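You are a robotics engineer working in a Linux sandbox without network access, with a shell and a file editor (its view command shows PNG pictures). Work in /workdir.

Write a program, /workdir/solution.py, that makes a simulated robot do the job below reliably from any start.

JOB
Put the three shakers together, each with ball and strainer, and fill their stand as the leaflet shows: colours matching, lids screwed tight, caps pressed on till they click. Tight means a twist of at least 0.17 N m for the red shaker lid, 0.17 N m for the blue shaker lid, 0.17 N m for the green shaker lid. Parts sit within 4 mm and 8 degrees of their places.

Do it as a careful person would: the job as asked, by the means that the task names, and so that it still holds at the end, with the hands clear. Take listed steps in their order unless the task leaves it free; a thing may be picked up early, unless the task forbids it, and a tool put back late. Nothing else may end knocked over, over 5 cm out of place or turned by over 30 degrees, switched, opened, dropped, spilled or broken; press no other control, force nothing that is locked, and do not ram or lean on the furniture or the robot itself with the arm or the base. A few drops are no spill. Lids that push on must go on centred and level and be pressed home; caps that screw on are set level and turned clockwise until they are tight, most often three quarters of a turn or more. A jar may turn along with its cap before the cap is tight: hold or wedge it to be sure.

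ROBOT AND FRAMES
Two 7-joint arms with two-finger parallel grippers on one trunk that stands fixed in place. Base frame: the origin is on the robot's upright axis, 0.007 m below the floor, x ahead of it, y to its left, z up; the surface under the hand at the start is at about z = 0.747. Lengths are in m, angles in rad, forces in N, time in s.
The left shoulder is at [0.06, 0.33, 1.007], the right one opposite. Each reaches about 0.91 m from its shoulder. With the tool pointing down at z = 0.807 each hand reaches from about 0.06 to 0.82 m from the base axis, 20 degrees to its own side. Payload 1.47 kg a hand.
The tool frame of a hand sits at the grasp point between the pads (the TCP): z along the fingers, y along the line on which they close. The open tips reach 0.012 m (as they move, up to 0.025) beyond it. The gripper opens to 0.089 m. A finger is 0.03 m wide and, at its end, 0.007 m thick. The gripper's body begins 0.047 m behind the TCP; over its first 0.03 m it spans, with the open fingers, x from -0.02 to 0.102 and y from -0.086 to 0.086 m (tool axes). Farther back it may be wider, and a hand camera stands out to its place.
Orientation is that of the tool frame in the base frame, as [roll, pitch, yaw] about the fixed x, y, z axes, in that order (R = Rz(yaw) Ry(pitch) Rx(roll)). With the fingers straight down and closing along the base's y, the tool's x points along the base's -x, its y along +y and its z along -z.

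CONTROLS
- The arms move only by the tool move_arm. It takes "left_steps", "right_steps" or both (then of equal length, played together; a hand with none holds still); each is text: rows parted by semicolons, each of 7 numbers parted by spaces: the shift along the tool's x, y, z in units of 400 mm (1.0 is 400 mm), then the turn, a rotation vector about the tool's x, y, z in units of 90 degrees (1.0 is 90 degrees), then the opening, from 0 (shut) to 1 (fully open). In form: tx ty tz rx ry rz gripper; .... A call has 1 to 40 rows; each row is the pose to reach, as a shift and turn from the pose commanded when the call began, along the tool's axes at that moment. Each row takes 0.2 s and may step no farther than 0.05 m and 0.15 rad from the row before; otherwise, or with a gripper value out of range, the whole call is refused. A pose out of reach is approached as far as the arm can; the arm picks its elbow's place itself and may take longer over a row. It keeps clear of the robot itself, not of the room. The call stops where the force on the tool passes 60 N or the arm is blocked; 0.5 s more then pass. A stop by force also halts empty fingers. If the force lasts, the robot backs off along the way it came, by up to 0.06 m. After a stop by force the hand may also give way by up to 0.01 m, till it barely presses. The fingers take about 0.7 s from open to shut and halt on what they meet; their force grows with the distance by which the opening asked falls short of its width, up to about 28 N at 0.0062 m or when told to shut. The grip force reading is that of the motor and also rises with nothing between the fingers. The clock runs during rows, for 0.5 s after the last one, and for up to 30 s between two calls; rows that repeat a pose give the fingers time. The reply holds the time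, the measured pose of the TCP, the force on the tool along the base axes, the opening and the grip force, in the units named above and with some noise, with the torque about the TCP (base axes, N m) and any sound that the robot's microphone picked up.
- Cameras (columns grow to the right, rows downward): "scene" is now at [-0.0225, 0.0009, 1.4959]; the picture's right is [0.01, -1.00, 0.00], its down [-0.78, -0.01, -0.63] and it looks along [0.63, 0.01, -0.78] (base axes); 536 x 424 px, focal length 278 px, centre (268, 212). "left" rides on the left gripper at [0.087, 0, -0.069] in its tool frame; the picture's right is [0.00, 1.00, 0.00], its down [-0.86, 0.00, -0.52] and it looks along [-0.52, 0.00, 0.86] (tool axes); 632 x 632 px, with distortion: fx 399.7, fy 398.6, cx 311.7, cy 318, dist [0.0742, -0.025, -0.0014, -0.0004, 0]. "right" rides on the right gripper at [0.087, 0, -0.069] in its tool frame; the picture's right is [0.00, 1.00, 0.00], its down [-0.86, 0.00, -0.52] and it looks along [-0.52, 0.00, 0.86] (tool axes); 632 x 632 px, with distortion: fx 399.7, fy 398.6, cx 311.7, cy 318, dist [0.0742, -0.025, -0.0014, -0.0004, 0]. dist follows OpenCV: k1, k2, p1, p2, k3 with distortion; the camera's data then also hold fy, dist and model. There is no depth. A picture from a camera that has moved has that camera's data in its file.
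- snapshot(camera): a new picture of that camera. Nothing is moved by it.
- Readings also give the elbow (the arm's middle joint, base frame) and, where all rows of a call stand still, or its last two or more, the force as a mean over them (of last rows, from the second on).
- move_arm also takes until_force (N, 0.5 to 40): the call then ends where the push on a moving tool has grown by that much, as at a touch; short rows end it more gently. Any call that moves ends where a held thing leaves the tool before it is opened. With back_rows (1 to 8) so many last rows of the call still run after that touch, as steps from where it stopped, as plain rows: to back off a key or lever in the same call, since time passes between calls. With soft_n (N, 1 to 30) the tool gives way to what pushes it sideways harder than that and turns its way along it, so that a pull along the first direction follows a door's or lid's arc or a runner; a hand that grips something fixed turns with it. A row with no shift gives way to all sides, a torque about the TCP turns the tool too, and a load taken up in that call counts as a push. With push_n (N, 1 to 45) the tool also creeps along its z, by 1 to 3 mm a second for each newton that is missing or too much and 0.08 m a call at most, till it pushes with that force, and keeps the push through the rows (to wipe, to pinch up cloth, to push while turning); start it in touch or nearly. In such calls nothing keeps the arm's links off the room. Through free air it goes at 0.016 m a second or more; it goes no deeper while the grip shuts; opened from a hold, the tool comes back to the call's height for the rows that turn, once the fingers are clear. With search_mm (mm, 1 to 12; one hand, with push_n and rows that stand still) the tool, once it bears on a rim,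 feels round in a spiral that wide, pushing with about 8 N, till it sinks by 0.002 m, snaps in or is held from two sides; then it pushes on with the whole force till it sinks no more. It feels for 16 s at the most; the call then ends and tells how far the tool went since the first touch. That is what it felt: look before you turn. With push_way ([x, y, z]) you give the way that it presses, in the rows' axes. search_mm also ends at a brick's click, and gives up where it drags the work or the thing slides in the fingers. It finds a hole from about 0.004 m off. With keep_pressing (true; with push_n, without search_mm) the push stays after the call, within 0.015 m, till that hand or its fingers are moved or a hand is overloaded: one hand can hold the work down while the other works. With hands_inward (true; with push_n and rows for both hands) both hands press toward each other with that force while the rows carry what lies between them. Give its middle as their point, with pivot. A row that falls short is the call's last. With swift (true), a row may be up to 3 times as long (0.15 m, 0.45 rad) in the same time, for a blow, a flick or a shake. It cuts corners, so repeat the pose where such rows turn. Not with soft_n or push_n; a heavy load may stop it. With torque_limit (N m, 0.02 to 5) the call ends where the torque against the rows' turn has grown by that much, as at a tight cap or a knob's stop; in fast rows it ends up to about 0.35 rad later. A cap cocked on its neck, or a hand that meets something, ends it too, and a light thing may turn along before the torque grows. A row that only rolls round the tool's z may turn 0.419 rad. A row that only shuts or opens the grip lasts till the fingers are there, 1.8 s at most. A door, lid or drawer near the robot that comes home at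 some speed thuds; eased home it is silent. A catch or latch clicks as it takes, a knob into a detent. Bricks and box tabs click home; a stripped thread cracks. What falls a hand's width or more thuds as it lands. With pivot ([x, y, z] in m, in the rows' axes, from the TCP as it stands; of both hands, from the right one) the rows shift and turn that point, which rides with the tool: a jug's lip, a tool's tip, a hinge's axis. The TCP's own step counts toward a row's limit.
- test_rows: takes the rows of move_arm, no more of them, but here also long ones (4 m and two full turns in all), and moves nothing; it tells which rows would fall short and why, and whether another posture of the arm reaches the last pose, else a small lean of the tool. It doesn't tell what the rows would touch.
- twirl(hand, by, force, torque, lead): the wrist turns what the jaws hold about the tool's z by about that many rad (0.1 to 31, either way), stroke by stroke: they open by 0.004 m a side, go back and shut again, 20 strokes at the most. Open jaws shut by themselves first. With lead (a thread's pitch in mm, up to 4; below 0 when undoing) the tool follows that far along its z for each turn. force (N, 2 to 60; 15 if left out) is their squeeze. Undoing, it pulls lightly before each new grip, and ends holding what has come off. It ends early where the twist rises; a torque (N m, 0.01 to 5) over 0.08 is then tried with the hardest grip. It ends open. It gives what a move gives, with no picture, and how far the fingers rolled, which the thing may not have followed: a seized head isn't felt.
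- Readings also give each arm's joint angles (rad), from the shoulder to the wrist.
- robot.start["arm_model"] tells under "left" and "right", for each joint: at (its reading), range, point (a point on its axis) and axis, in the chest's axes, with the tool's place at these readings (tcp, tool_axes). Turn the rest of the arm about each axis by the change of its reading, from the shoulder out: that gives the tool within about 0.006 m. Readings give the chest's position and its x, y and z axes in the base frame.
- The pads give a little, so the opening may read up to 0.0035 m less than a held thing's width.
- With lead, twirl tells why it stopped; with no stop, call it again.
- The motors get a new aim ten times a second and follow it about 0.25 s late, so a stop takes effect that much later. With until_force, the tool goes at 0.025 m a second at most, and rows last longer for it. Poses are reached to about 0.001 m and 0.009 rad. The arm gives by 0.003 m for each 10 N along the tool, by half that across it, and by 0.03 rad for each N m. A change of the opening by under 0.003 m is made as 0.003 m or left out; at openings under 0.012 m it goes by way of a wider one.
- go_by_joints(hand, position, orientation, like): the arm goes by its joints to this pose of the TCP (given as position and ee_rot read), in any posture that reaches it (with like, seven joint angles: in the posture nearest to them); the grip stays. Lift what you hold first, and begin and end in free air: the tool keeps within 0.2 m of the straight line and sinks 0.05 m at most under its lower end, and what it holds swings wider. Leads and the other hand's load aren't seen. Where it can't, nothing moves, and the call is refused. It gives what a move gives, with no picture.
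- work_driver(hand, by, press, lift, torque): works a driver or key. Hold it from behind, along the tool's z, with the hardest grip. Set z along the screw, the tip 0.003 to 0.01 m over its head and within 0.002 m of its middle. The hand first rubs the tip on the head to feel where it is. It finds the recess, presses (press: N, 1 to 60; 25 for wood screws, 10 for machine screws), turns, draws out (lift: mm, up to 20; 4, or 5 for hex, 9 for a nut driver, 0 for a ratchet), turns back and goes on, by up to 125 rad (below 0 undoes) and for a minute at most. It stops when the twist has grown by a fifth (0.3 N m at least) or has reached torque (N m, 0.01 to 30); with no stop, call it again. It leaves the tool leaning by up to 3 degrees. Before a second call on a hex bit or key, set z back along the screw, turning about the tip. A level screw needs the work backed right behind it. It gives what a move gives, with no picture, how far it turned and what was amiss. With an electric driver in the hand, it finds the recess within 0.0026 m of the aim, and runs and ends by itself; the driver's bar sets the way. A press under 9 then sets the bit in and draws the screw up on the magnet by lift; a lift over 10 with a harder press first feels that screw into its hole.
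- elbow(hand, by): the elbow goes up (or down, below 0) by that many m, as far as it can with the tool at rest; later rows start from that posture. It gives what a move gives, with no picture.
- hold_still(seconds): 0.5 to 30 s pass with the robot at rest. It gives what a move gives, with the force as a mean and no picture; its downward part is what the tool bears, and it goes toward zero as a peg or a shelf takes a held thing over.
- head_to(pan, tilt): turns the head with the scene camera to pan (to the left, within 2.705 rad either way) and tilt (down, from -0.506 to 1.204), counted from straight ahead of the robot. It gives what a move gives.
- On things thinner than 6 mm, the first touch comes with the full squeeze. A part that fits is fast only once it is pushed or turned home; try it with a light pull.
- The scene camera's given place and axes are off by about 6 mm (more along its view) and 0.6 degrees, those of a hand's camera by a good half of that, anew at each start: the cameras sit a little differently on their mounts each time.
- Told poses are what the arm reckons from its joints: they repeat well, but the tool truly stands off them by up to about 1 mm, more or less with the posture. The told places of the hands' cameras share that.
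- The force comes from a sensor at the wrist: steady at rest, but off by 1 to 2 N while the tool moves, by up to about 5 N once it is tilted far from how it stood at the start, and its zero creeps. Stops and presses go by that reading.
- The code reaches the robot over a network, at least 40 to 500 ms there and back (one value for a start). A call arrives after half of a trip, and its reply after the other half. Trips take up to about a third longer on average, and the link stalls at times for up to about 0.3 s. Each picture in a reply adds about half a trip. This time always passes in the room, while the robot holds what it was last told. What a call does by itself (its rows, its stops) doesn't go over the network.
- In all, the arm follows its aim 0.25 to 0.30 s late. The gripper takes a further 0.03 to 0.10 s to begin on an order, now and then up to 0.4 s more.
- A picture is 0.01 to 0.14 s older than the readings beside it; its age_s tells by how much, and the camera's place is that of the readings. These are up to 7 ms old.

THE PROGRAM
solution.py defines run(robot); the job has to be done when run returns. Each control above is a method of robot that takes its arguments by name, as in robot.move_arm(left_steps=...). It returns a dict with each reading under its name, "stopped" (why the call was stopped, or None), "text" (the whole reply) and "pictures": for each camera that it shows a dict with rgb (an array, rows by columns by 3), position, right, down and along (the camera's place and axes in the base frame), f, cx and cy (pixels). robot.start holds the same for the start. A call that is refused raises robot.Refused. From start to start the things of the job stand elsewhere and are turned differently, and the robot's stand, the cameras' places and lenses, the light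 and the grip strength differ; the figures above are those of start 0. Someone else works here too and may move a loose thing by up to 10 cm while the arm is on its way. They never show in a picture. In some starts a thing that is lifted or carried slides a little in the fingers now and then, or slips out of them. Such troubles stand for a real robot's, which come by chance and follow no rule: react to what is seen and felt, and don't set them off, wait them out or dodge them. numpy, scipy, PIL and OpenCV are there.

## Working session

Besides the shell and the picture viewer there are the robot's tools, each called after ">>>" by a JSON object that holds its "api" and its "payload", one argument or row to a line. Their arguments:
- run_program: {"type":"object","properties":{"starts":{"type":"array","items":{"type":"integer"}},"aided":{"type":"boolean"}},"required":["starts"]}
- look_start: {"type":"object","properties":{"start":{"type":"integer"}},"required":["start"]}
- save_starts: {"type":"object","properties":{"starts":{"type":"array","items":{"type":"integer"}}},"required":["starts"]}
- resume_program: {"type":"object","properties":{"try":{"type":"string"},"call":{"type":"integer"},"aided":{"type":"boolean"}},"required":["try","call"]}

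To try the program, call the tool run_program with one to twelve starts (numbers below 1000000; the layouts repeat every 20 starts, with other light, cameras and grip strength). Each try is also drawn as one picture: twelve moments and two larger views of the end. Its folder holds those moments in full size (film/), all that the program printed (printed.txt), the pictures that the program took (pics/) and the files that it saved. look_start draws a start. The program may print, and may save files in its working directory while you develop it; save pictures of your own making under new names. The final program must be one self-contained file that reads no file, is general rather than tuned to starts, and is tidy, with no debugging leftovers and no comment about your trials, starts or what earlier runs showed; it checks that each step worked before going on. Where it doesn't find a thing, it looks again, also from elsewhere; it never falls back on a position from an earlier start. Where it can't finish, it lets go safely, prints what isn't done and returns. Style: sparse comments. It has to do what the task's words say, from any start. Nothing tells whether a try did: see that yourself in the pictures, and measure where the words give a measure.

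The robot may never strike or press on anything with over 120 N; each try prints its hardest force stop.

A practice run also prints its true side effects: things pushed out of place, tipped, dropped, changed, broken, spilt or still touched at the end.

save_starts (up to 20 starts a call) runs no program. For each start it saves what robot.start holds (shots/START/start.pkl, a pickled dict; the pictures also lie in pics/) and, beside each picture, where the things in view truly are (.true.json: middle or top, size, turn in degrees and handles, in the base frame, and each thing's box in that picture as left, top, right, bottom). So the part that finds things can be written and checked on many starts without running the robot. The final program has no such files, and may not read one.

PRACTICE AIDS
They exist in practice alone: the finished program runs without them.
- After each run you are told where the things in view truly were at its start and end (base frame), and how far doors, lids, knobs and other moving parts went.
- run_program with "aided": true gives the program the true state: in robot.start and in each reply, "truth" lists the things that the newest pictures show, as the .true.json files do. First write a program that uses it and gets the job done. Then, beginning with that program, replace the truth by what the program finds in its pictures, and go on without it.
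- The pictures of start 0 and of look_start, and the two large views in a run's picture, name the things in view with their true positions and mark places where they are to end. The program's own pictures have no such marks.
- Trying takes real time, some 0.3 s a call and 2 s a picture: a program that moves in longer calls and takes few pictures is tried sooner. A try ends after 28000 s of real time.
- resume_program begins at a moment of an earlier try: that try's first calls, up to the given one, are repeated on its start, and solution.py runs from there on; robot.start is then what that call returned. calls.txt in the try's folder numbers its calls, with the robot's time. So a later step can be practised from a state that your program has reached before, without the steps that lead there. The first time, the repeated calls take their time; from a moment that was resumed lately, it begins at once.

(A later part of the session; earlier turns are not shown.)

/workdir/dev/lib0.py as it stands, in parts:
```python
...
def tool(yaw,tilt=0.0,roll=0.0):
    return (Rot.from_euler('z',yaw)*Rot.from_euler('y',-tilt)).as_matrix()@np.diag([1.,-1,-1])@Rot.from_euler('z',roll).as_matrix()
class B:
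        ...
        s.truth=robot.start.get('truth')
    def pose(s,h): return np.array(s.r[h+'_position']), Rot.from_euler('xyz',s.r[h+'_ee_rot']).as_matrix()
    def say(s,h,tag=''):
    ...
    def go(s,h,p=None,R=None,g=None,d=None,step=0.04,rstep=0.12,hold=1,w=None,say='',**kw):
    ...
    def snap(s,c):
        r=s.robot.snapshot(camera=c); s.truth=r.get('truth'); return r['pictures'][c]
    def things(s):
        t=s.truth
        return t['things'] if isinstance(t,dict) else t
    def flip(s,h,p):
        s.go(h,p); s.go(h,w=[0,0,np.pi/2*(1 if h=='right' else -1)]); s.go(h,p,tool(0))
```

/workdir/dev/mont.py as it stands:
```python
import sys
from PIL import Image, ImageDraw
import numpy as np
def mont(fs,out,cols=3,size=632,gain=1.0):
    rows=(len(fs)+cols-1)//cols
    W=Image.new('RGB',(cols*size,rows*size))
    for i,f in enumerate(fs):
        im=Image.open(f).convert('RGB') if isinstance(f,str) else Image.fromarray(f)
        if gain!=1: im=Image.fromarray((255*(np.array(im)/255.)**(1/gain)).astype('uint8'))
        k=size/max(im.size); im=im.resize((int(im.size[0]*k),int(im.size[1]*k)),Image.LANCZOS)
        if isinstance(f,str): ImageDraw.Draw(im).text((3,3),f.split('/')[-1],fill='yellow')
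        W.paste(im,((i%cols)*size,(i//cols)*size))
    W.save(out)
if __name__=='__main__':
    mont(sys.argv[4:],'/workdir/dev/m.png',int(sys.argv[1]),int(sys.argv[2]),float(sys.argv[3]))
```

View /workdir/dev/m.png

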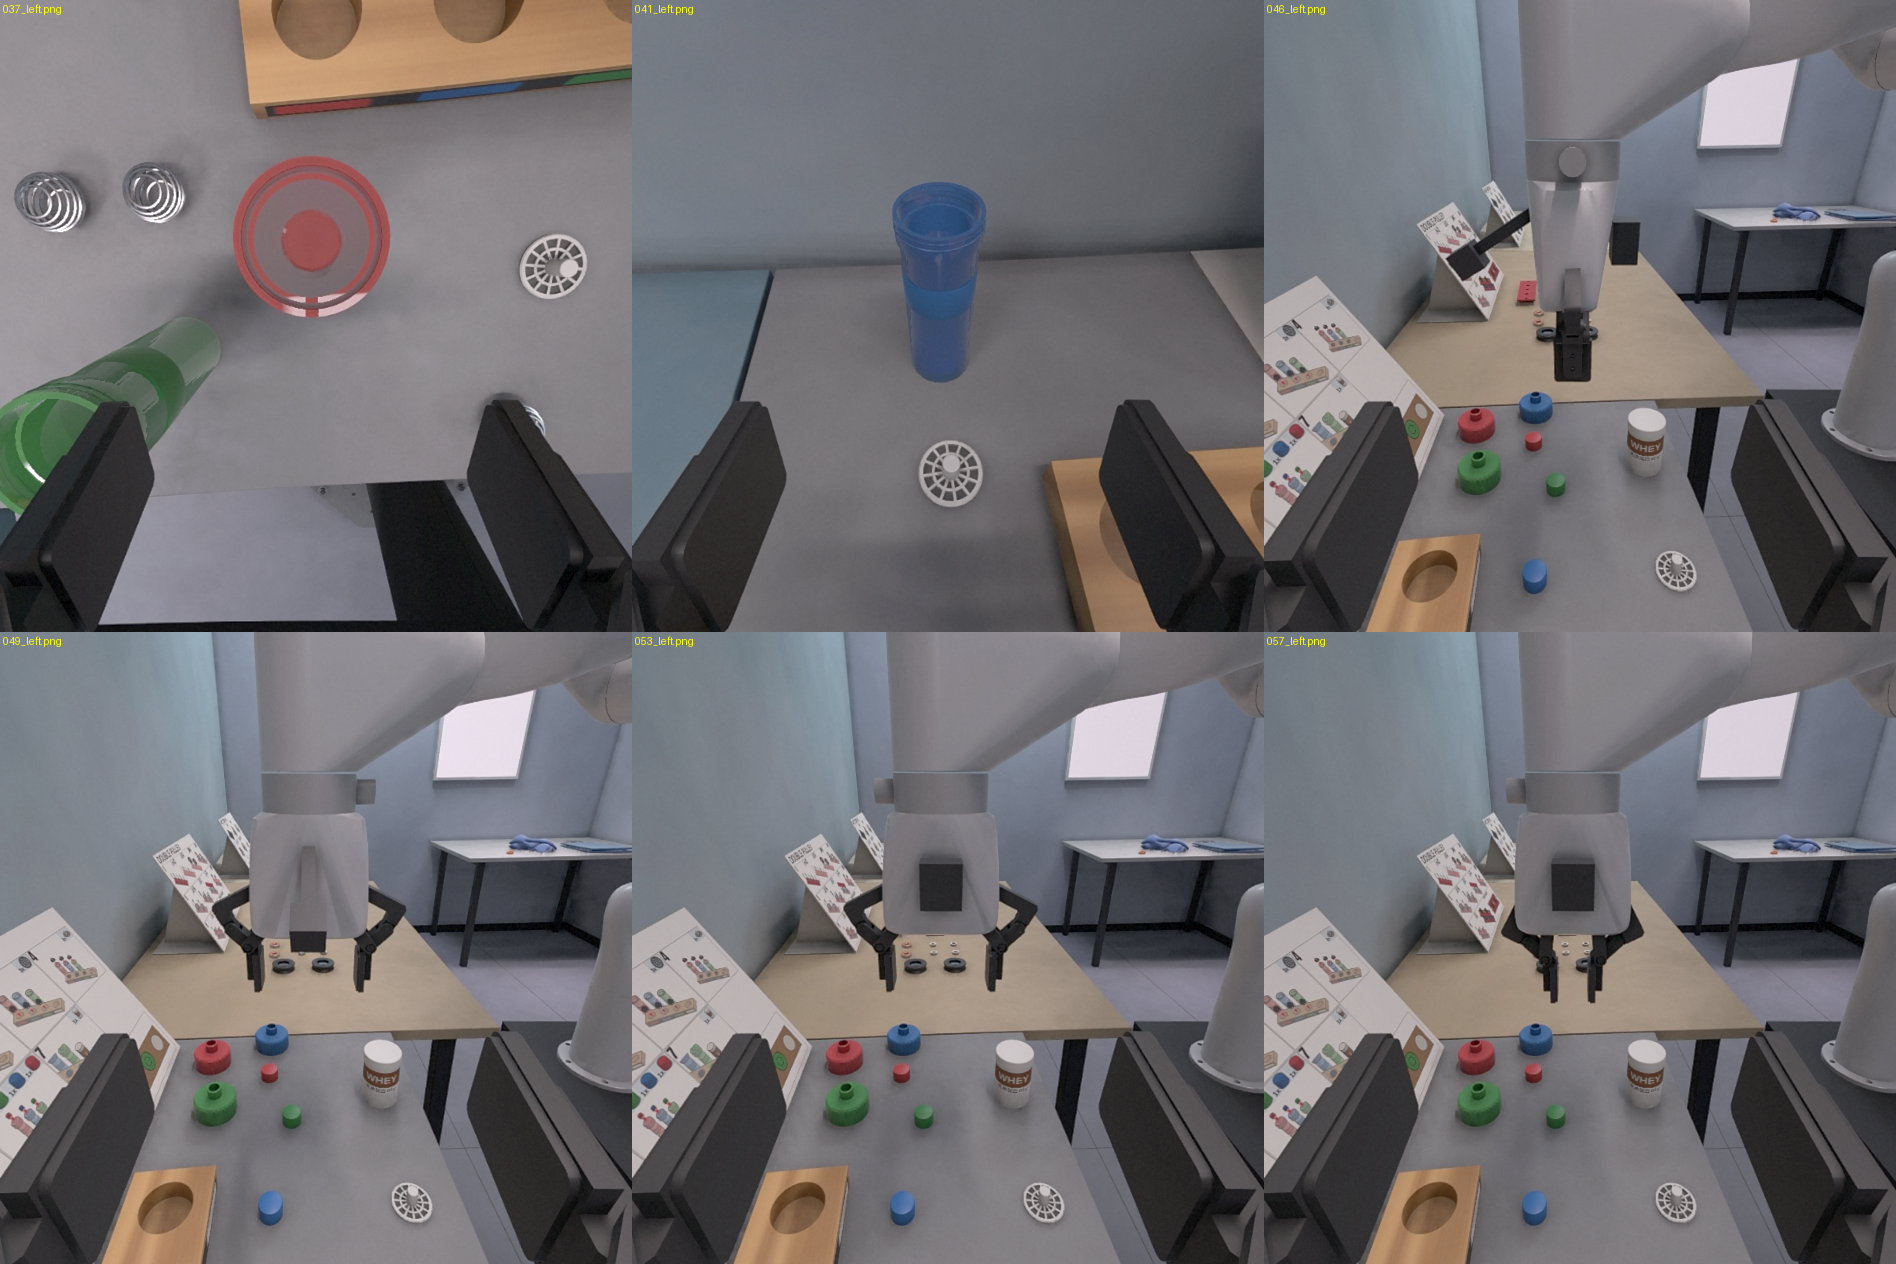

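```bash
cd /workdir; cat > dev/camt.py <<'E'
import json, numpy as np, cv2
from PIL import Image
def load(f):
    f=f.replace('.png',''); d=json.load(open(f+'.json')); d['rgb']=np.array(Image.open(f+'.png').convert('RGB')); return d
def proj(d,P):
    R=np.array([d['right'],d['down'],d['along']]); q=(np.asarray(P)-d['position'])@R.T
    x,y=q[...,0]/q[...,2],q[...,1]/q[...,2]
    k1,k2,p1,p2,k3=d.get('dist',[0]*5); r=x*x+y*y; k=1+k1*r+k2*r*r+k3*r**3
    return np.stack([d['cx']+d['f']*(x*k+2*p1*x*y+p2*(r+2*x*x)), d['cy']+d.get('fy',d['f'])*(y*k+p1*(r+2*y*y)+2*p2*x*y)],-1)
def rect(d,o,u,v,ur,vr,s=8,grid=10,gain=1.5):
    U,V=np.meshgrid(np.arange(ur[0]*s,ur[1]*s)/s,np.arange(vr[1]*s,vr[0]*s,-1)/s)
    p=proj(d,np.array(o)+U[...,None]*np.array(u)/1000+V[...,None]*np.array(v)/1000).astype('f4')
    im=cv2.remap(d['rgb'],p[...,0],p[...,1],cv2.INTER_CUBIC); im=(255*(im/255.)**(1/gain)).astype('u1')
    ov=im.copy()
    for a in range(-400,400,grid):
        if ur[0]<=a<ur[1]: x=int((a-ur[0])*s); cv2.line(ov,(x,0),(x,im.shape[0]),(255,255,0),1); cv2.putText(im,str(a),(x+1,10),0,.35,(255,255,0))
        if vr[0]<a<=vr[1]: y=int((vr[1]-a)*s); cv2.line(ov,(0,y),(im.shape[1],y),(255,255,0),1); cv2.putText(im,str(a),(0,y-1),0,.35,(255,255,0))
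    return cv2.addWeighted(im,.75,ov,.25,0)
def side(d,o,ur,vr,**k):
    w=np.array(o)-d['position']; u=np.array([w[1],-w[0],0]); u/=np.linalg.norm(u)
    return rect(d,o,u,[0,0,1],ur,vr,**k)
def hcat(ims):
    h=max(i.shape[0] for i in ims); return np.hstack([np.pad(i,((0,h-i.shape[0]),(0,4),(0,0))) for i in ims])
def vcat(ims):
    w=max(i.shape[1] for i in ims); return np.vstack([np.pad(i,((0,4),(0,w-i.shape[1]),(0,0))) for i in ims])
def save(im,f='/workdir/dev/m.png'): Image.fromarray(im).save(f)
E
cd dev; python3 - <<'E'
from camt import *
a=np.radians(-86); u=[np.cos(a),np.sin(a),0]; v=[-u[1],u[0],0]
A=rect(load('../data/geo/027_right'),[0.689,0.073,0.779],u,v,(-90,160),(-55,55),s=4)
B=rect(load('../data/geo/037_left'),[0.689,0.073,0.779],u,v,(-190,0),(-55,55),s=4)
o=[0.5508,-0.1202,1.0205]
G=[rect(load(f'../data/geo/{n}_left'),o,[-1,0,0],[0,0,1],r,(-30,190),s=3,grid=10) for n,r in (('046',(-110,70)),('053',(-90,10)),('055',(-90,10)),('057',(-90,10)),('059',(-90,10)))]
save(vcat([hcat([B,A]),hcat(G)]))
E
```

```text
(no output)
```

View /workdir/dev/m.png

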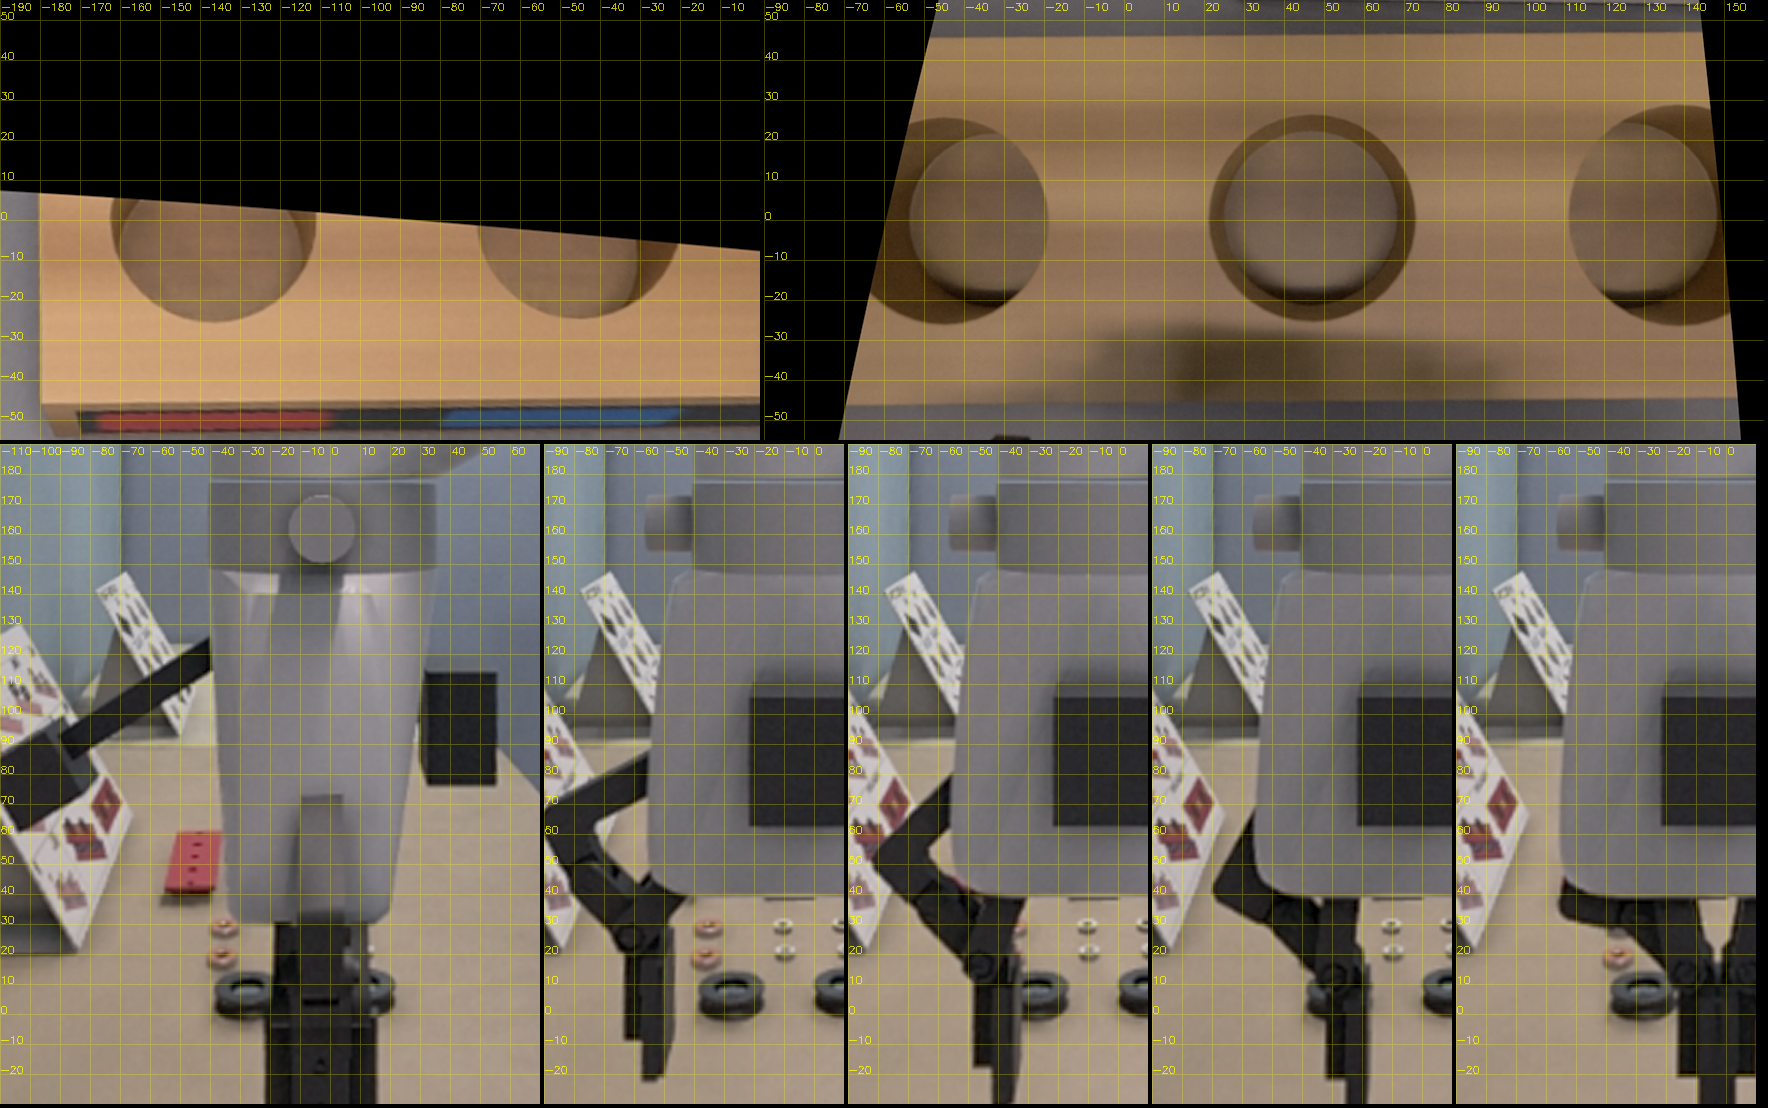

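```bash
cd /workdir; cat >> dev/lib0.py <<'E'
    def find(s,name,near=None):
        c=[t for t in s.things() if t['name']==name]
        if near is not None: c.sort(key=lambda t:np.linalg.norm(np.array(t['centre'][:2])-near[:2]))
        return c[0] if c else None
    def tell(s,*names,near=None,cam='scene'):
        s.snap(cam)
        for n in names:
            t=s.find(n,near); print('   ',t and {k:v for k,v in t.items() if k not in('box','size')})
def V(*a): return np.array(a,float)
E
cat dev/lib0.py - > solution.py <<'E'
def run(robot):
    b=B(robot); T=0.747; L='left'; Rr='right'
    b.flip(L,[0.45,0.3,1.08]); b.flip(Rr,[0.45,-0.3,1.08])
    H=V(0.6796,0.2077,0); Z=V(0,0,1); R=tool(0,0.3)
    c=V(0.552,0.211,0)
    b.go(L,c+Z*1.0,R); b.go(L,c+Z*(T+0.14),R); b.snap(L); b.go(L,g=0,say='cup'); b.snap(L)
    b.go(L,d=[0,0,0.05],hold=3,say='lift'); b.go(L,H+Z*(T+0.19),R); b.go(L,H+Z*(T+0.178),R,say='over'); b.tell('red shaker cup',cam=L)
    b.go(L,H+Z*(T+0.138),R,step=0.004,until_force=5,say='in'); b.go(L,g=0.8); b.go(L,d=[0,0,0.1]); b.tell('red shaker cup','shaker stand',cam=L)
    R=tool(0,0); c=V(0.418,0.064,0)
    b.go(L,c+Z*1.0,R,g=0.6); b.go(L,c+Z*(T+0.03),R); b.snap(L); b.go(L,g=0,say='ball'); b.snap(L)
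    b.go(L,c+Z*0.98,R,hold=3,say='lift'); b.go(L,H+Z*0.98,R); b.go(L,H+Z*(T+0.161+0.028),R); b.snap(L); b.go(L,g=0.5,hold=3,say='drop'); b.go(L,d=[0,0,0.05]); b.tell('whisk ball',near=H,cam=L)
    c=V(0.532,0.041,0)
    b.go(L,c+Z*1.0,R,g=0.3); b.go(L,c+Z*(T+0.033),R); b.snap(L); b.go(L,g=0,say='strainer'); b.snap(L)
    b.go(L,c+Z*0.98,R,hold=3,say='lift'); b.go(L,H+Z*0.98,R); b.go(L,H+Z*(T+0.161+0.038),R); b.tell('strainer',near=H,cam=L)
    b.go(L,d=[0,0,-0.03],step=0.003,until_force=4,say='in'); b.tell('strainer',near=H,cam=L); b.go(L,g=0.18,hold=3,say='open'); b.go(L,d=[0,0,0.06]); b.tell('strainer','red shaker cup',near=H,cam=L)
    b.go(L,[0.5,0.35,1.05],R,g=1)
    for c,dst,z,g in ((V(0.713,-0.326,0),V(0.5,0,0),0.026,0.95),(V(0.614,-0.29,0),V(0.42,0.05,0),0.029,0.5)):
        b.go(Rr,c+Z*0.9,tool(1.3),g=g); b.go(Rr,c+Z*(T+z),tool(1.3)); b.snap(Rr); b.go(Rr,g=0,say='pick'); b.snap(Rr)
        b.go(Rr,c+Z*0.9,hold=3,say='lift'); b.go(Rr,dst+Z*0.9,tool(1.3)); b.go(Rr,dst+Z*(T+z+0.001),tool(1.3)); b.go(Rr,g=g); b.go(Rr,dst+Z*0.9)
    b.go(Rr,[0.45,-0.35,1.05],tool(0))
    b.tell('red shaker lid','red spout cap')
    c=V(*b.find('red shaker lid')['centre'][:2],0)
    b.go(L,c+Z*1.0,R); b.go(L,c+Z*(T+0.026),R); b.go(L,g=0,say='lid'); b.go(L,c+Z*0.98,R)
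    b.go(L,H+Z*0.98,tool(2.0)); b.go(L,H+Z*(T+0.161+0.031),tool(2.0),say='over'); b.tell('red shaker lid','red shaker cup',cam=L)
    print(b.r['text'])
E
```

```text
(no output)
```

>>> {"api": "run_program", "payload": {
  "starts": [0],
  "aided": true
}}

```text
start 0: the program ran to its end; ended at 120 s after 75 calls; force stops 0; side effects: sk lid red is still touched; picture: runs/006_start0/film.png
truly, at the start (base frame, m): shaker stand middle [0.689, 0.073, 0.763], turned -86.0 degrees; red shaker cup middle [0.552, 0.211, 0.825], turned -177.0 degrees; whisk ball middle [0.418, 0.064, 0.764], turned -177.0 degrees; strainer middle [0.722, 0.318, 0.758], turned -22.0 degrees; blue shaker cup middle [0.818, 0.325, 0.825], turned -105.0 degrees; whisk ball middle [0.575, 0.378, 0.764], turned -67.0 degrees; strainer middle [0.532, 0.041, 0.758], turned 55.0 degrees; green shaker cup middle [0.473, 0.303, 0.825], turned 118.0 degrees; whisk ball middle [0.582, 0.312, 0.764], turned -44.0 degrees; strainer middle [0.435, -0.085, 0.758], turned 115.0 degrees; whey tub middle [0.444, -0.249, 0.789], turned 81.0 degrees; red shaker lid middle [0.713, -0.326, 0.768], turned -92.0 degrees; red spout cap middle [0.614, -0.29, 0.756], turned 102.0 degrees; blue shaker lid middle [0.618, -0.374, 0.768], turned -117.0 degrees; blue spout cap middle [0.593, -0.075, 0.756], turned 61.0 degrees; green shaker lid middle [0.686, -0.223, 0.768], turned -121.0 degrees
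truly, at the end (base frame, m): shaker stand middle [0.689, 0.073, 0.763], turned -86.0 degrees; red shaker cup middle [0.676, 0.204, 0.834], turned -173.0 degrees; strainer middle [0.722, 0.318, 0.758], turned -22.0 degrees; blue shaker cup middle [0.818, 0.325, 0.825], turned -105.0 degrees; strainer middle [0.672, 0.2, 0.908], turned 59.0 degrees; green shaker cup middle [0.473, 0.303, 0.825], turned 118.0 degrees; whisk ball middle [0.582, 0.312, 0.764], turned -44.0 degrees; strainer middle [0.435, -0.085, 0.758], turned 115.0 degrees; whey tub middle [0.444, -0.249, 0.789], turned 81.0 degrees; red shaker lid middle [0.678, 0.193, 0.935], turned 17.0 degrees; red spout cap middle [0.42, 0.05, 0.756], turned 106.0 degrees; blue shaker lid middle [0.618, -0.374, 0.768], turned -117.0 degrees; blue spout cap middle [0.593, -0.075, 0.756], turned 61.0 degrees; green shaker lid middle [0.686, -0.223, 0.768], turned -121.0 degrees; green spout cap middle [0.575, -0.201, 0.756], turned 104.0 degrees; leaflet middle [0.864, -0.15, 0.88], turned -87.0 degrees
ed by as much as was asked; the commanded pose now lies on the row's line, as far along as the tool got"]
    {'name': 'strainer', 'centre': [0.68, 0.207, 0.908], 'yaw': 62.0, 'tilt': 0, 'foot_top_z': [0.897, 0.918]}
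open 64.9 l [0.6801, 0.207, 0.93] F [-0.3, -0.1, -0.1] T [0.0, -0.04, 0.0] w 0.0155 0.1 
    {'name': 'strainer', 'centre': [0.68, 0.207, 0.908], 'yaw': 62.0, 'tilt': 0, 'foot_top_z': [0.897, 0.918]}
    {'name': 'red shaker cup', 'centre': [0.679, 0.208, 0.833], 'yaw': -173.0, 'tilt': 0, 'foot_top_z': [0.755, 0.91]}
pick 75.4 r [0.713, -0.3261, 0.7736] F [-0.3, -0.6, 0.1] T [0.09, -0.05, 0.0] w 0.0589 27.9 
lift 77.6 r [0.7129, -0.3254, 0.9001] F [-0.5, -0.2, -0.3] T [0.04, -0.08, -0.01] w 0.0589 28.0 
pick 91.1 r [0.6133, -0.2897, 0.7754] F [-0.1, -0.8, -0.7] T [0.14, -0.02, 0.01] w 0.0264 28.1 
lift 93.3 r [0.6135, -0.2906, 0.9005] F [-0.3, -0.2, -0.5] T [0.05, -0.05, 0.0] w 0.0264 27.6 
    {'name': 'red shaker lid', 'centre': [0.5, -0.001, 0.768], 'yaw': -92.0, 'tilt': 0, 'foot_top_z': [0.747, 0.789]}
    {'name': 'red spout cap', 'centre': [0.42, 0.05, 0.756], 'yaw': 106.0, 'tilt': 0, 'foot_top_z': [0.747, 0.765]}
 108.8 l [0.5035, -0.0013, 0.7799] F [0.3, 1.7, 10.9] T [0.36, 0.06, -0.03] w 0.088 0.1 
lid 110.8 l [0.5023, -0.0022, 0.7769] F [-0.5, 0.3, 6.4] T [-0.2, -0.04, -0.02] w 0.0673 21.9 
over 119.6 l [0.6811, 0.2048, 0.9616] F [-2.0, -1.2, 27.2] T [-0.64, 0.81, -0.01] w 0.0418 27.4 
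    {'name': 'red shaker lid', 'centre': [0.678, 0.192, 0.935], 'yaw': 17.0, 'tilt': 10, 'foot_top_z': [0.909, 0.961]}
    {'name': 'red shaker cup', 'centre': [0.676, 0.204, 0.834], 'yaw': -173.0, 'tilt': 4, 'foot_top_z': [0.754, 0.913]}
time_s: 119.6
left_position: [0.6811, 0.2048, 0.9616]
left_ee_rot: [-3.136, 0.026, 1.997]
left_contact_force: [-2.0, -1.2, 27.2]
left_torque: [-0.64, 0.81, -0.01]
left_width: 0.0418
left_finger_force: 27.4
left_joint angles: [0.291, 0.586, -0.15, 1.257, 0.112, 1.297, 2.133]
left_elbow: [0.259, 0.2791, 1.2219]
right_position: [0.4491, -0.3491, 1.0514]
right_ee_rot: [3.14, -0.002, 0.0]
right_contact_force: [-0.3, -0.1, -0.4]
right_torque: [0.04, -0.05, 0.0]
right_width: 0.0443
right_finger_force: 0.0
right_joint angles: [0.415, -0.332, -0.394, 2.108, -0.131, 1.342, 0.07]
right_elbow: [0.0231, -0.368, 1.3001]
left joints allow a turn about the tool's z of: [5.585, -1.047]
chest position: [-0.0007, -0.0002, 1.007]
chest axes: [[1.0, 0.0, 0.0006], [0.0, 1.0, 0.0002], [-0.0006, -0.0002, 1.0]]
head pan, tilt: [0.012, 0.894]
```

```bash
cd /workdir; head -18 runs/006_start0/printed.txt | cut -c1-420; tail -12 runs/006_start0/calls.txt | tr '\n' ';'; ls runs/006_start0/pics/*.png | xargs -n1 basename | tr '\n' ' '; cp -r runs/006_start0/pics data/geo2;  python3 dev/mont.py 5 380 1.3 $(ls runs/006_start0/pics/*.png | sed -n '4,18p')
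```

```text
cup 23.5 l [0.552, 0.2116, 0.8877] F [0.1, 0.0, -0.1] T [-0.01, 0.01, -0.01] w 0.0515 28.0 
lift 25.3 l [0.552, 0.2119, 0.9372] F [0.0, -0.3, -0.4] T [0.03, 0.0, 0.0] w 0.0515 27.9 
over 28.0 l [0.6802, 0.2078, 0.9251] F [-0.1, 0.0, -0.5] T [0.0, -0.01, 0.0] w 0.0515 27.1 
    {'name': 'red shaker cup', 'centre': [0.68, 0.208, 0.862], 'yaw': -173.0, 'tilt': 1, 'foot_top_z': [0.785, 0.94]}
in 31.0 l [0.6795, 0.2074, 0.8957] F [0.2, 0.2, 0.3] T [0.01, 0.01, -0.01] w 0.0515 27.5 ["stopped in row 11 (left hand): the force on the tool changed by as much as was asked; the commanded pose now lies on the row's line, as far along as the tool got"]
    {'name': 'red shaker cup', 'centre': [0.679, 0.207, 0.833], 'yaw': -173.0, 'tilt': 0, 'foot_top_z': [0.755, 0.91]}
    {'name': 'shaker stand', 'centre': [0.689, 0.073, 0.763], 'yaw': -86.0, 'tilt': 0, 'foot_top_z': [0.747, 0.779]}
ball 40.1 l [0.4184, 0.064, 0.7768] F [-0.1, -0.1, 0.0] T [0.0, -0.01, -0.01] w 0.0344 27.4 
lift 42.7 l [0.4181, 0.0646, 0.9799] F [-0.2, -0.1, -0.2] T [0.01, -0.02, -0.01] w 0.0344 27.8 
drop 48.3 l [0.6792, 0.2074, 0.9358] F [-0.2, 0.0, -0.1] T [-0.01, -0.02, 0.0] w 0.044 0.1 ['heard: thud']
    {'name': 'whisk ball', 'centre': [0.68, 0.206, 0.777], 'yaw': 153.0, 'tilt': 90, 'foot_top_z': [0.752, 0.801]}
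strainer 55.1 l [0.5327, 0.042, 0.7801] F [-0.1, 0.1, 0.1] T [-0.02, -0.01, -0.01] w 0.0121 27.6 
lift 57.5 l [0.5318, 0.0411, 0.9797] F [0.0, 0.0, -0.2] T [-0.01, 0.0, -0.02] w 0.0121 27.3 
    {'name': 'strainer', 'centre': [0.679, 0.207, 0.924], 'yaw': 62.0, 'tilt': 0, 'foot_top_z': [0.913, 0.934]}
in 63.1 l [0.6802, 0.2069, 0.93] F [-0.4, 0.1, 0.6] T [0.02, -0.07, -0.01] w 0.0121 28.1 ["stopped in row 9 (left hand): the force on the tool changed by as much as was asked; the commanded pose now lies on the row's line, as far along as the tool got"]
    {'name': 'strainer', 'centre': [0.68, 0.207, 0.908], 'yaw': 62.0, 'tilt': 0, 'foot_top_z': [0.897, 0.918]}
open 64.9 l [0.6801, 0.207, 0.93] F [-0.3, -0.1, -0.1] T [0.0, -0.04, 0.0] w 0.0155 0.1 
    {'name': 'strainer', 'centre': [0.68, 0.207, 0.908], 'yaw': 62.0, 'tilt': 0, 'foot_top_z': [0.897, 0.918]}
64 97.9 s move_arm;65 99.2 s move_arm;66 100.8 s move_arm;67 103.9 s move_arm;68 103.9 s snapshot;69 106.8 s move_arm;70 108.8 s move_arm;71 110.8 s move_arm;72 112.9 s move_arm;73 117.7 s move_arm;74 119.6 s move_arm;75 119.7 s snapshot;000_left.png 000_right.png 000_scene.png 012_left.png 015_left.png 019_left.png 024_left.png 028_left.png 030_left.png 035_left.png 039_left.png 043_left.png 045_left.png 050_left.png 052_left.png 056_left.png 061_right.png 063_right.png 074_right.png 076_right.png 085_scene.png 094_left.png 
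```

View /workdir/dev/m.png

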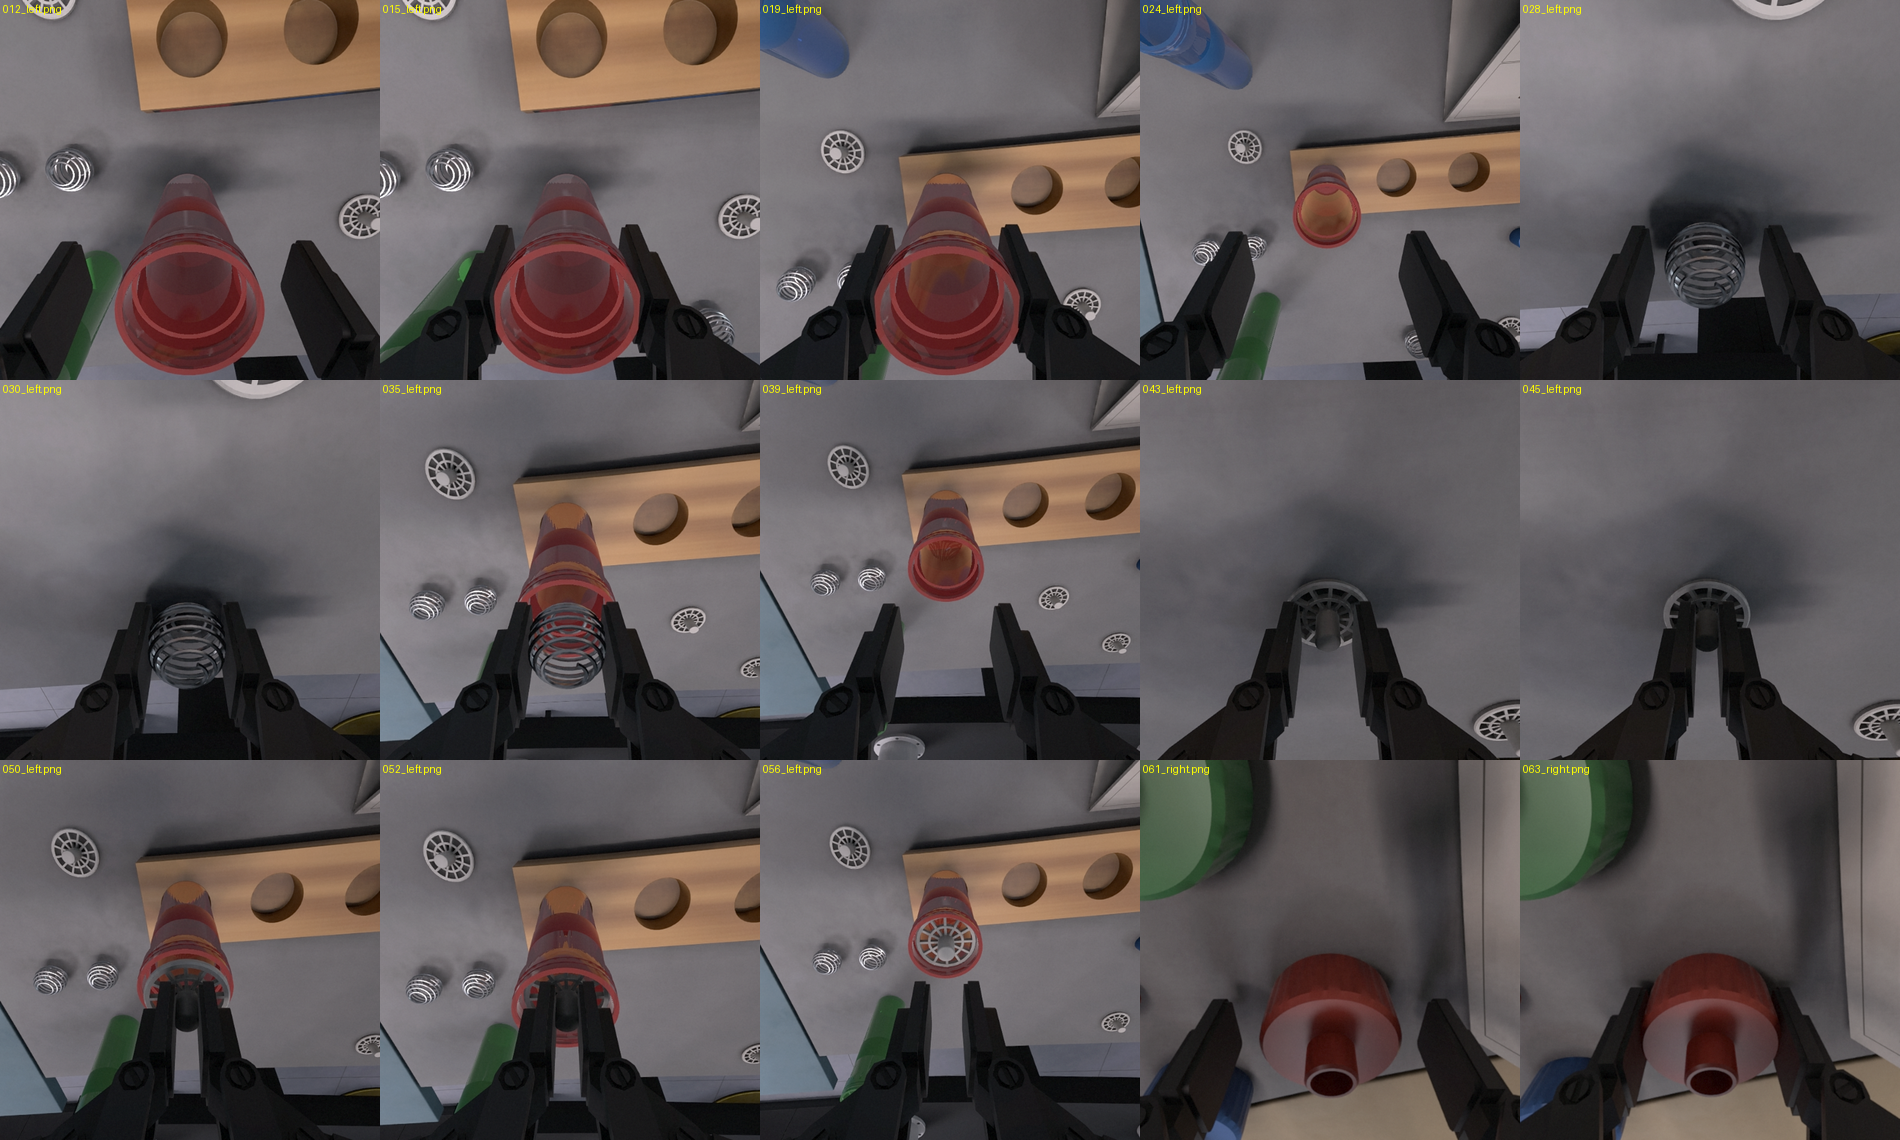

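```bash
cd /workdir; cat dev/lib0.py - > solution.py <<'E'
def run(robot):
    b=B(robot); T=0.747; L='left'; Rr='right'
    H=V(0.6796,0.2077,0); Z=V(0,0,1); R=tool(0,0.)
    b.tell('red shaker lid','red spout cap',cam=L)
    c=V(*b.find('red shaker lid')['centre'][:2],0)
    b.go(L,c+Z*0.85,R); b.tell('red shaker lid',cam=L);c=V(*b.find('red shaker lid')['centre'][:2],0); b.go(L,c+Z*0.85,R)
    b.go(L,c+Z*(T+0.026),R); b.go(L,g=0,say='lid'); b.go(L,c+Z*0.98,R)
    b.go(L,H+Z*0.98,tool(2.6)); b.go(L,H+Z*(T+0.163+0.031),tool(2.6),say='over'); b.tell('red shaker lid','red shaker cup',cam=L)
    b.go(L,d=[0,0,-0.03],step=0.003,until_force=4); b.tell('red shaker lid','red shaker cup',cam=L)
    for i in range(7):
        b.go(L,w=[0,0,0.78],push_n=8,torque_limit=0.3,say='turn'); b.tell('red shaker lid','red shaker cup',cam=L)
E
```

```text
(no output)
```

>>> {"api": "resume_program", "payload": {
  "try": "006_start0",
  "call": 69,
  "aided": true
}}

```text
start 0: the program ran to its end; ended at 140 s after 26 calls; force stops 0; side effects: sk lid red is still touched; picture: runs/007_start0/film.png
truly, at the start (base frame, m): shaker stand middle [0.689, 0.073, 0.763], turned -86.0 degrees; red shaker cup middle [0.552, 0.211, 0.825], turned -177.0 degrees; whisk ball middle [0.418, 0.064, 0.764], turned -177.0 degrees; strainer middle [0.722, 0.318, 0.758], turned -22.0 degrees; blue shaker cup middle [0.818, 0.325, 0.825], turned -105.0 degrees; whisk ball middle [0.575, 0.378, 0.764], turned -67.0 degrees; strainer middle [0.532, 0.041, 0.758], turned 55.0 degrees; green shaker cup middle [0.473, 0.303, 0.825], turned 118.0 degrees; whisk ball middle [0.582, 0.312, 0.764], turned -44.0 degrees; strainer middle [0.435, -0.085, 0.758], turned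 115.0 degrees; whey tub middle [0.444, -0.249, 0.789], turned 81.0 degrees; red shaker lid middle [0.713, -0.326, 0.768], turned -92.0 degrees; red spout cap middle [0.614, -0.29, 0.756], turned 102.0 degrees; blue shaker lid middle [0.618, -0.374, 0.768], turned -117.0 degrees; blue spout cap middle [0.593, -0.075, 0.756], turned 61.0 degrees; green shaker lid middle [0.686, -0.223, 0.768], turned -121.0 degrees
truly, at the end (base frame, m): shaker stand middle [0.689, 0.073, 0.763], turned -86.0 degrees; red shaker cup middle [0.682, 0.198, 0.835], turned 80.0 degrees; strainer middle [0.722, 0.318, 0.758], turned -22.0 degrees; blue shaker cup middle [0.818, 0.325, 0.825], turned -105.0 degrees; strainer middle [0.684, 0.187, 0.911], turned -51.0 degrees; green shaker cup middle [0.473, 0.303, 0.825], turned 118.0 degrees; whisk ball middle [0.582, 0.312, 0.764], turned -44.0 degrees; strainer middle [0.435, -0.085, 0.758], turned 115.0 degrees; whey tub middle [0.444, -0.249, 0.789], turned 81.0 degrees; red shaker lid middle [0.698, 0.196, 0.935], turned 99.0 degrees; red spout cap middle [0.42, 0.05, 0.756], turned 106.0 degrees; blue shaker lid middle [0.618, -0.374, 0.768], turned -117.0 degrees; blue spout cap middle [0.593, -0.075, 0.756], turned 61.0 degrees; green shaker lid middle [0.686, -0.223, 0.768], turned -121.0 degrees; green spout cap middle [0.575, -0.201, 0.756], turned 104.0 degrees; leaflet middle [0.864, -0.15, 0.88], turned -87.0 degrees
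 'yaw': 51.0, 'tilt': 13, 'foot_top_z': [0.908, 0.964]}
    {'name': 'red shaker cup', 'centre': [0.679, 0.2, 0.835], 'yaw': -172.0, 'tilt': 6, 'foot_top_z': [0.754, 0.915]}
turn 125.6 l [0.685, 0.2016, 0.9634] F [0.1, -1.0, 9.1] T [-0.3, 0.25, 0.02] w 0.0437 25.9 
    {'name': 'red shaker lid', 'centre': [0.681, 0.189, 0.937], 'yaw': 7.0, 'tilt': 15, 'foot_top_z': [0.908, 0.966]}
    {'name': 'red shaker cup', 'centre': [0.674, 0.204, 0.834], 'yaw': 166.0, 'tilt': 5, 'foot_top_z': [0.754, 0.915]}
turn 128.0 l [0.6847, 0.2017, 0.9657] F [-0.9, -1.6, 8.7] T [-0.07, 0.29, 0.04] w 0.0437 25.6 
    {'name': 'red shaker lid', 'centre': [0.674, 0.196, 0.939], 'yaw': -38.0, 'tilt': 16, 'foot_top_z': [0.911, 0.968]}
    {'name': 'red shaker cup', 'centre': [0.676, 0.211, 0.834], 'yaw': 128.0, 'tilt': 3, 'foot_top_z': [0.755, 0.913]}
turn 130.4 l [0.684, 0.2035, 0.9673] F [-1.8, -0.1, 8.5] T [0.19, 0.23, 0.03] w 0.0431 25.3 
    {'name': 'red shaker lid', 'centre': [0.674, 0.207, 0.941], 'yaw': -84.0, 'tilt': 16, 'foot_top_z': [0.911, 0.97]}
    {'name': 'red shaker cup', 'centre': [0.682, 0.214, 0.835], 'yaw': 88.0, 'tilt': 7, 'foot_top_z': [0.753, 0.916]}
turn 132.7 l [0.6835, 0.2031, 0.9667] F [-2.4, -0.4, 7.3] T [0.27, 0.16, 0.08] w 0.0431 24.8 
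    {'name': 'red shaker lid', 'centre': [0.68, 0.213, 0.94], 'yaw': -129.0, 'tilt': 14, 'foot_top_z': [0.911, 0.969]}
    {'name': 'red shaker cup', 'centre': [0.688, 0.213, 0.835], 'yaw': 82.0, 'tilt': 10, 'foot_top_z': [0.753, 0.918]}
turn 135.1 l [0.6848, 0.2042, 0.9638] F [-1.7, 1.4, 7.8] T [0.31, -0.07, 0.08] w 0.0431 25.2 
    {'name': 'red shaker lid', 'centre': [0.691, 0.214, 0.937], 'yaw': -173.0, 'tilt': 12, 'foot_top_z': [0.909, 0.965]}
    {'name': 'red shaker cup', 'centre': [0.691, 0.209, 0.836], 'yaw': 83.0, 'tilt': 11, 'foot_top_z': [0.753, 0.918]}
turn 137.5 l [0.6846, 0.2019, 0.9607] F [-0.4, -0.9, 6.1] T [-0.21, -0.03, -0.02] w 0.0431 25.0 
    {'name': 'red shaker lid', 'centre': [0.697, 0.205, 0.935], 'yaw': 142.0, 'tilt': 11, 'foot_top_z': [0.907, 0.962]}
    {'name': 'red shaker cup', 'centre': [0.688, 0.204, 0.835], 'yaw': 83.0, 'tilt': 9, 'foot_top_z': [0.754, 0.917]}
turn 139.8 l [0.6858, 0.2021, 0.9607] F [0.9, -0.2, 8.0] T [-0.28, -0.22, 0.03] w 0.0431 25.5 
    {'name': 'red shaker lid', 'centre': [0.698, 0.196, 0.935], 'yaw': 99.0, 'tilt': 11, 'foot_top_z': [0.908, 0.962]}
    {'name': 'red shaker cup', 'centre': [0.682, 0.198, 0.835], 'yaw': 80.0, 'tilt': 9, 'foot_top_z': [0.753, 0.917]}
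```

```bash
cd /workdir; head -8 runs/007_start0/printed.txt | cut -c1-300; python3 dev/mont.py 3 400 1.3 $(ls runs/007_start0/pics/*left.png | sed -n '1,4p' | tail -3)
```

```text
    {'name': 'red shaker lid', 'centre': [0.5, -0.001, 0.768], 'yaw': -92.0, 'tilt': 0, 'foot_top_z': [0.747, 0.789]}
    {'name': 'red spout cap', 'centre': [0.42, 0.05, 0.756], 'yaw': 106.0, 'tilt': 0, 'foot_top_z': [0.747, 0.765]}
    {'name': 'red shaker lid', 'centre': [0.5, -0.001, 0.768], 'yaw': -92.0, 'tilt': 0, 'foot_top_z': [0.747, 0.789]}
 111.0 l [0.503, -0.0006, 0.7801] F [-0.1, 1.7, 10.8] T [0.37, 0.03, -0.03] w 0.0883 0.1 
lid 113.0 l [0.5022, -0.0014, 0.7771] F [-0.4, 0.5, 7.2] T [-0.19, 0.0, -0.02] w 0.0673 22.3 
over 121.9 l [0.6826, 0.204, 0.962] F [-0.3, -1.8, 23.7] T [-0.88, 0.22, -0.01] w 0.0431 27.3 
    {'name': 'red shaker lid', 'centre': [0.687, 0.192, 0.936], 'yaw': 51.0, 'tilt': 13, 'foot_top_z': [0.909, 0.964]}
    {'name': 'red shaker cup', 'centre': [0.678, 0.202, 0.834], 'yaw': -172.0, 'tilt': 5, 'foot_top_z': [0.754, 0.914]}
```

View /workdir/dev/m.png

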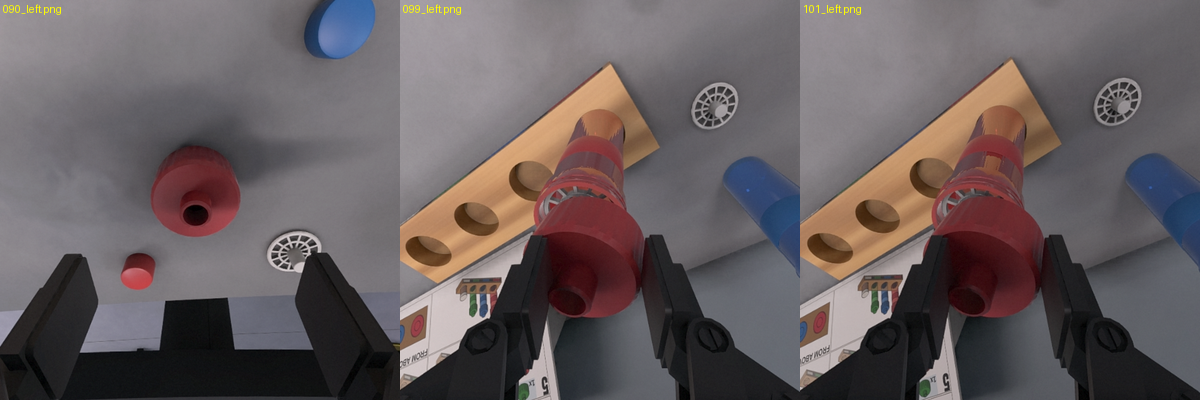

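```bash
cd /workdir; cat >> dev/lib0.py <<'E'
def tl(b,*names,cam='left'):
    b.snap(cam); print('    ',' | '.join('%s %s y%s t%s'%(t['name'][-4:],t['centre'],t['yaw'],t['tilt']) for t in map(b.find,names) if t))
E
cat dev/lib0.py - > solution.py <<'E'
def run(robot):
    b=B(robot); T=0.747; L='left'; Rr='right'
    H=V(0.6796,0.2077,0); Z=V(0,0,1); R=tool(0,0.)
    c=V(0.5,-0.001,0)
    for z in (0.85,0.83,0.81,0.795):
        b.go(L,c+Z*z,R); tl(b,'red shaker lid');c=V(*b.find('red shaker lid')['centre'][:2],0)
    b.go(L,c+Z*0.795,R)
    b.go(L,c+Z*(T+0.026),R); b.go(L,g=0,say='lid'); b.go(L,c+Z*0.98,R)
    b.go(L,H+Z*0.98,tool(2.6)); b.go(L,H+Z*(T+0.163+0.031),tool(2.6),say='over'); tl(b,'red shaker lid','red shaker cup')
    b.go(L,d=[0,0,-0.03],step=0.003,until_force=4); tl(b,'red shaker lid','red shaker cup')
    for i in range(7):
        b.go(L,w=[0,0,0.78],push_n=8,torque_limit=0.3,say='turn'); tl(b,'red shaker lid','red shaker cup')
E
```

```text
(no output)
```

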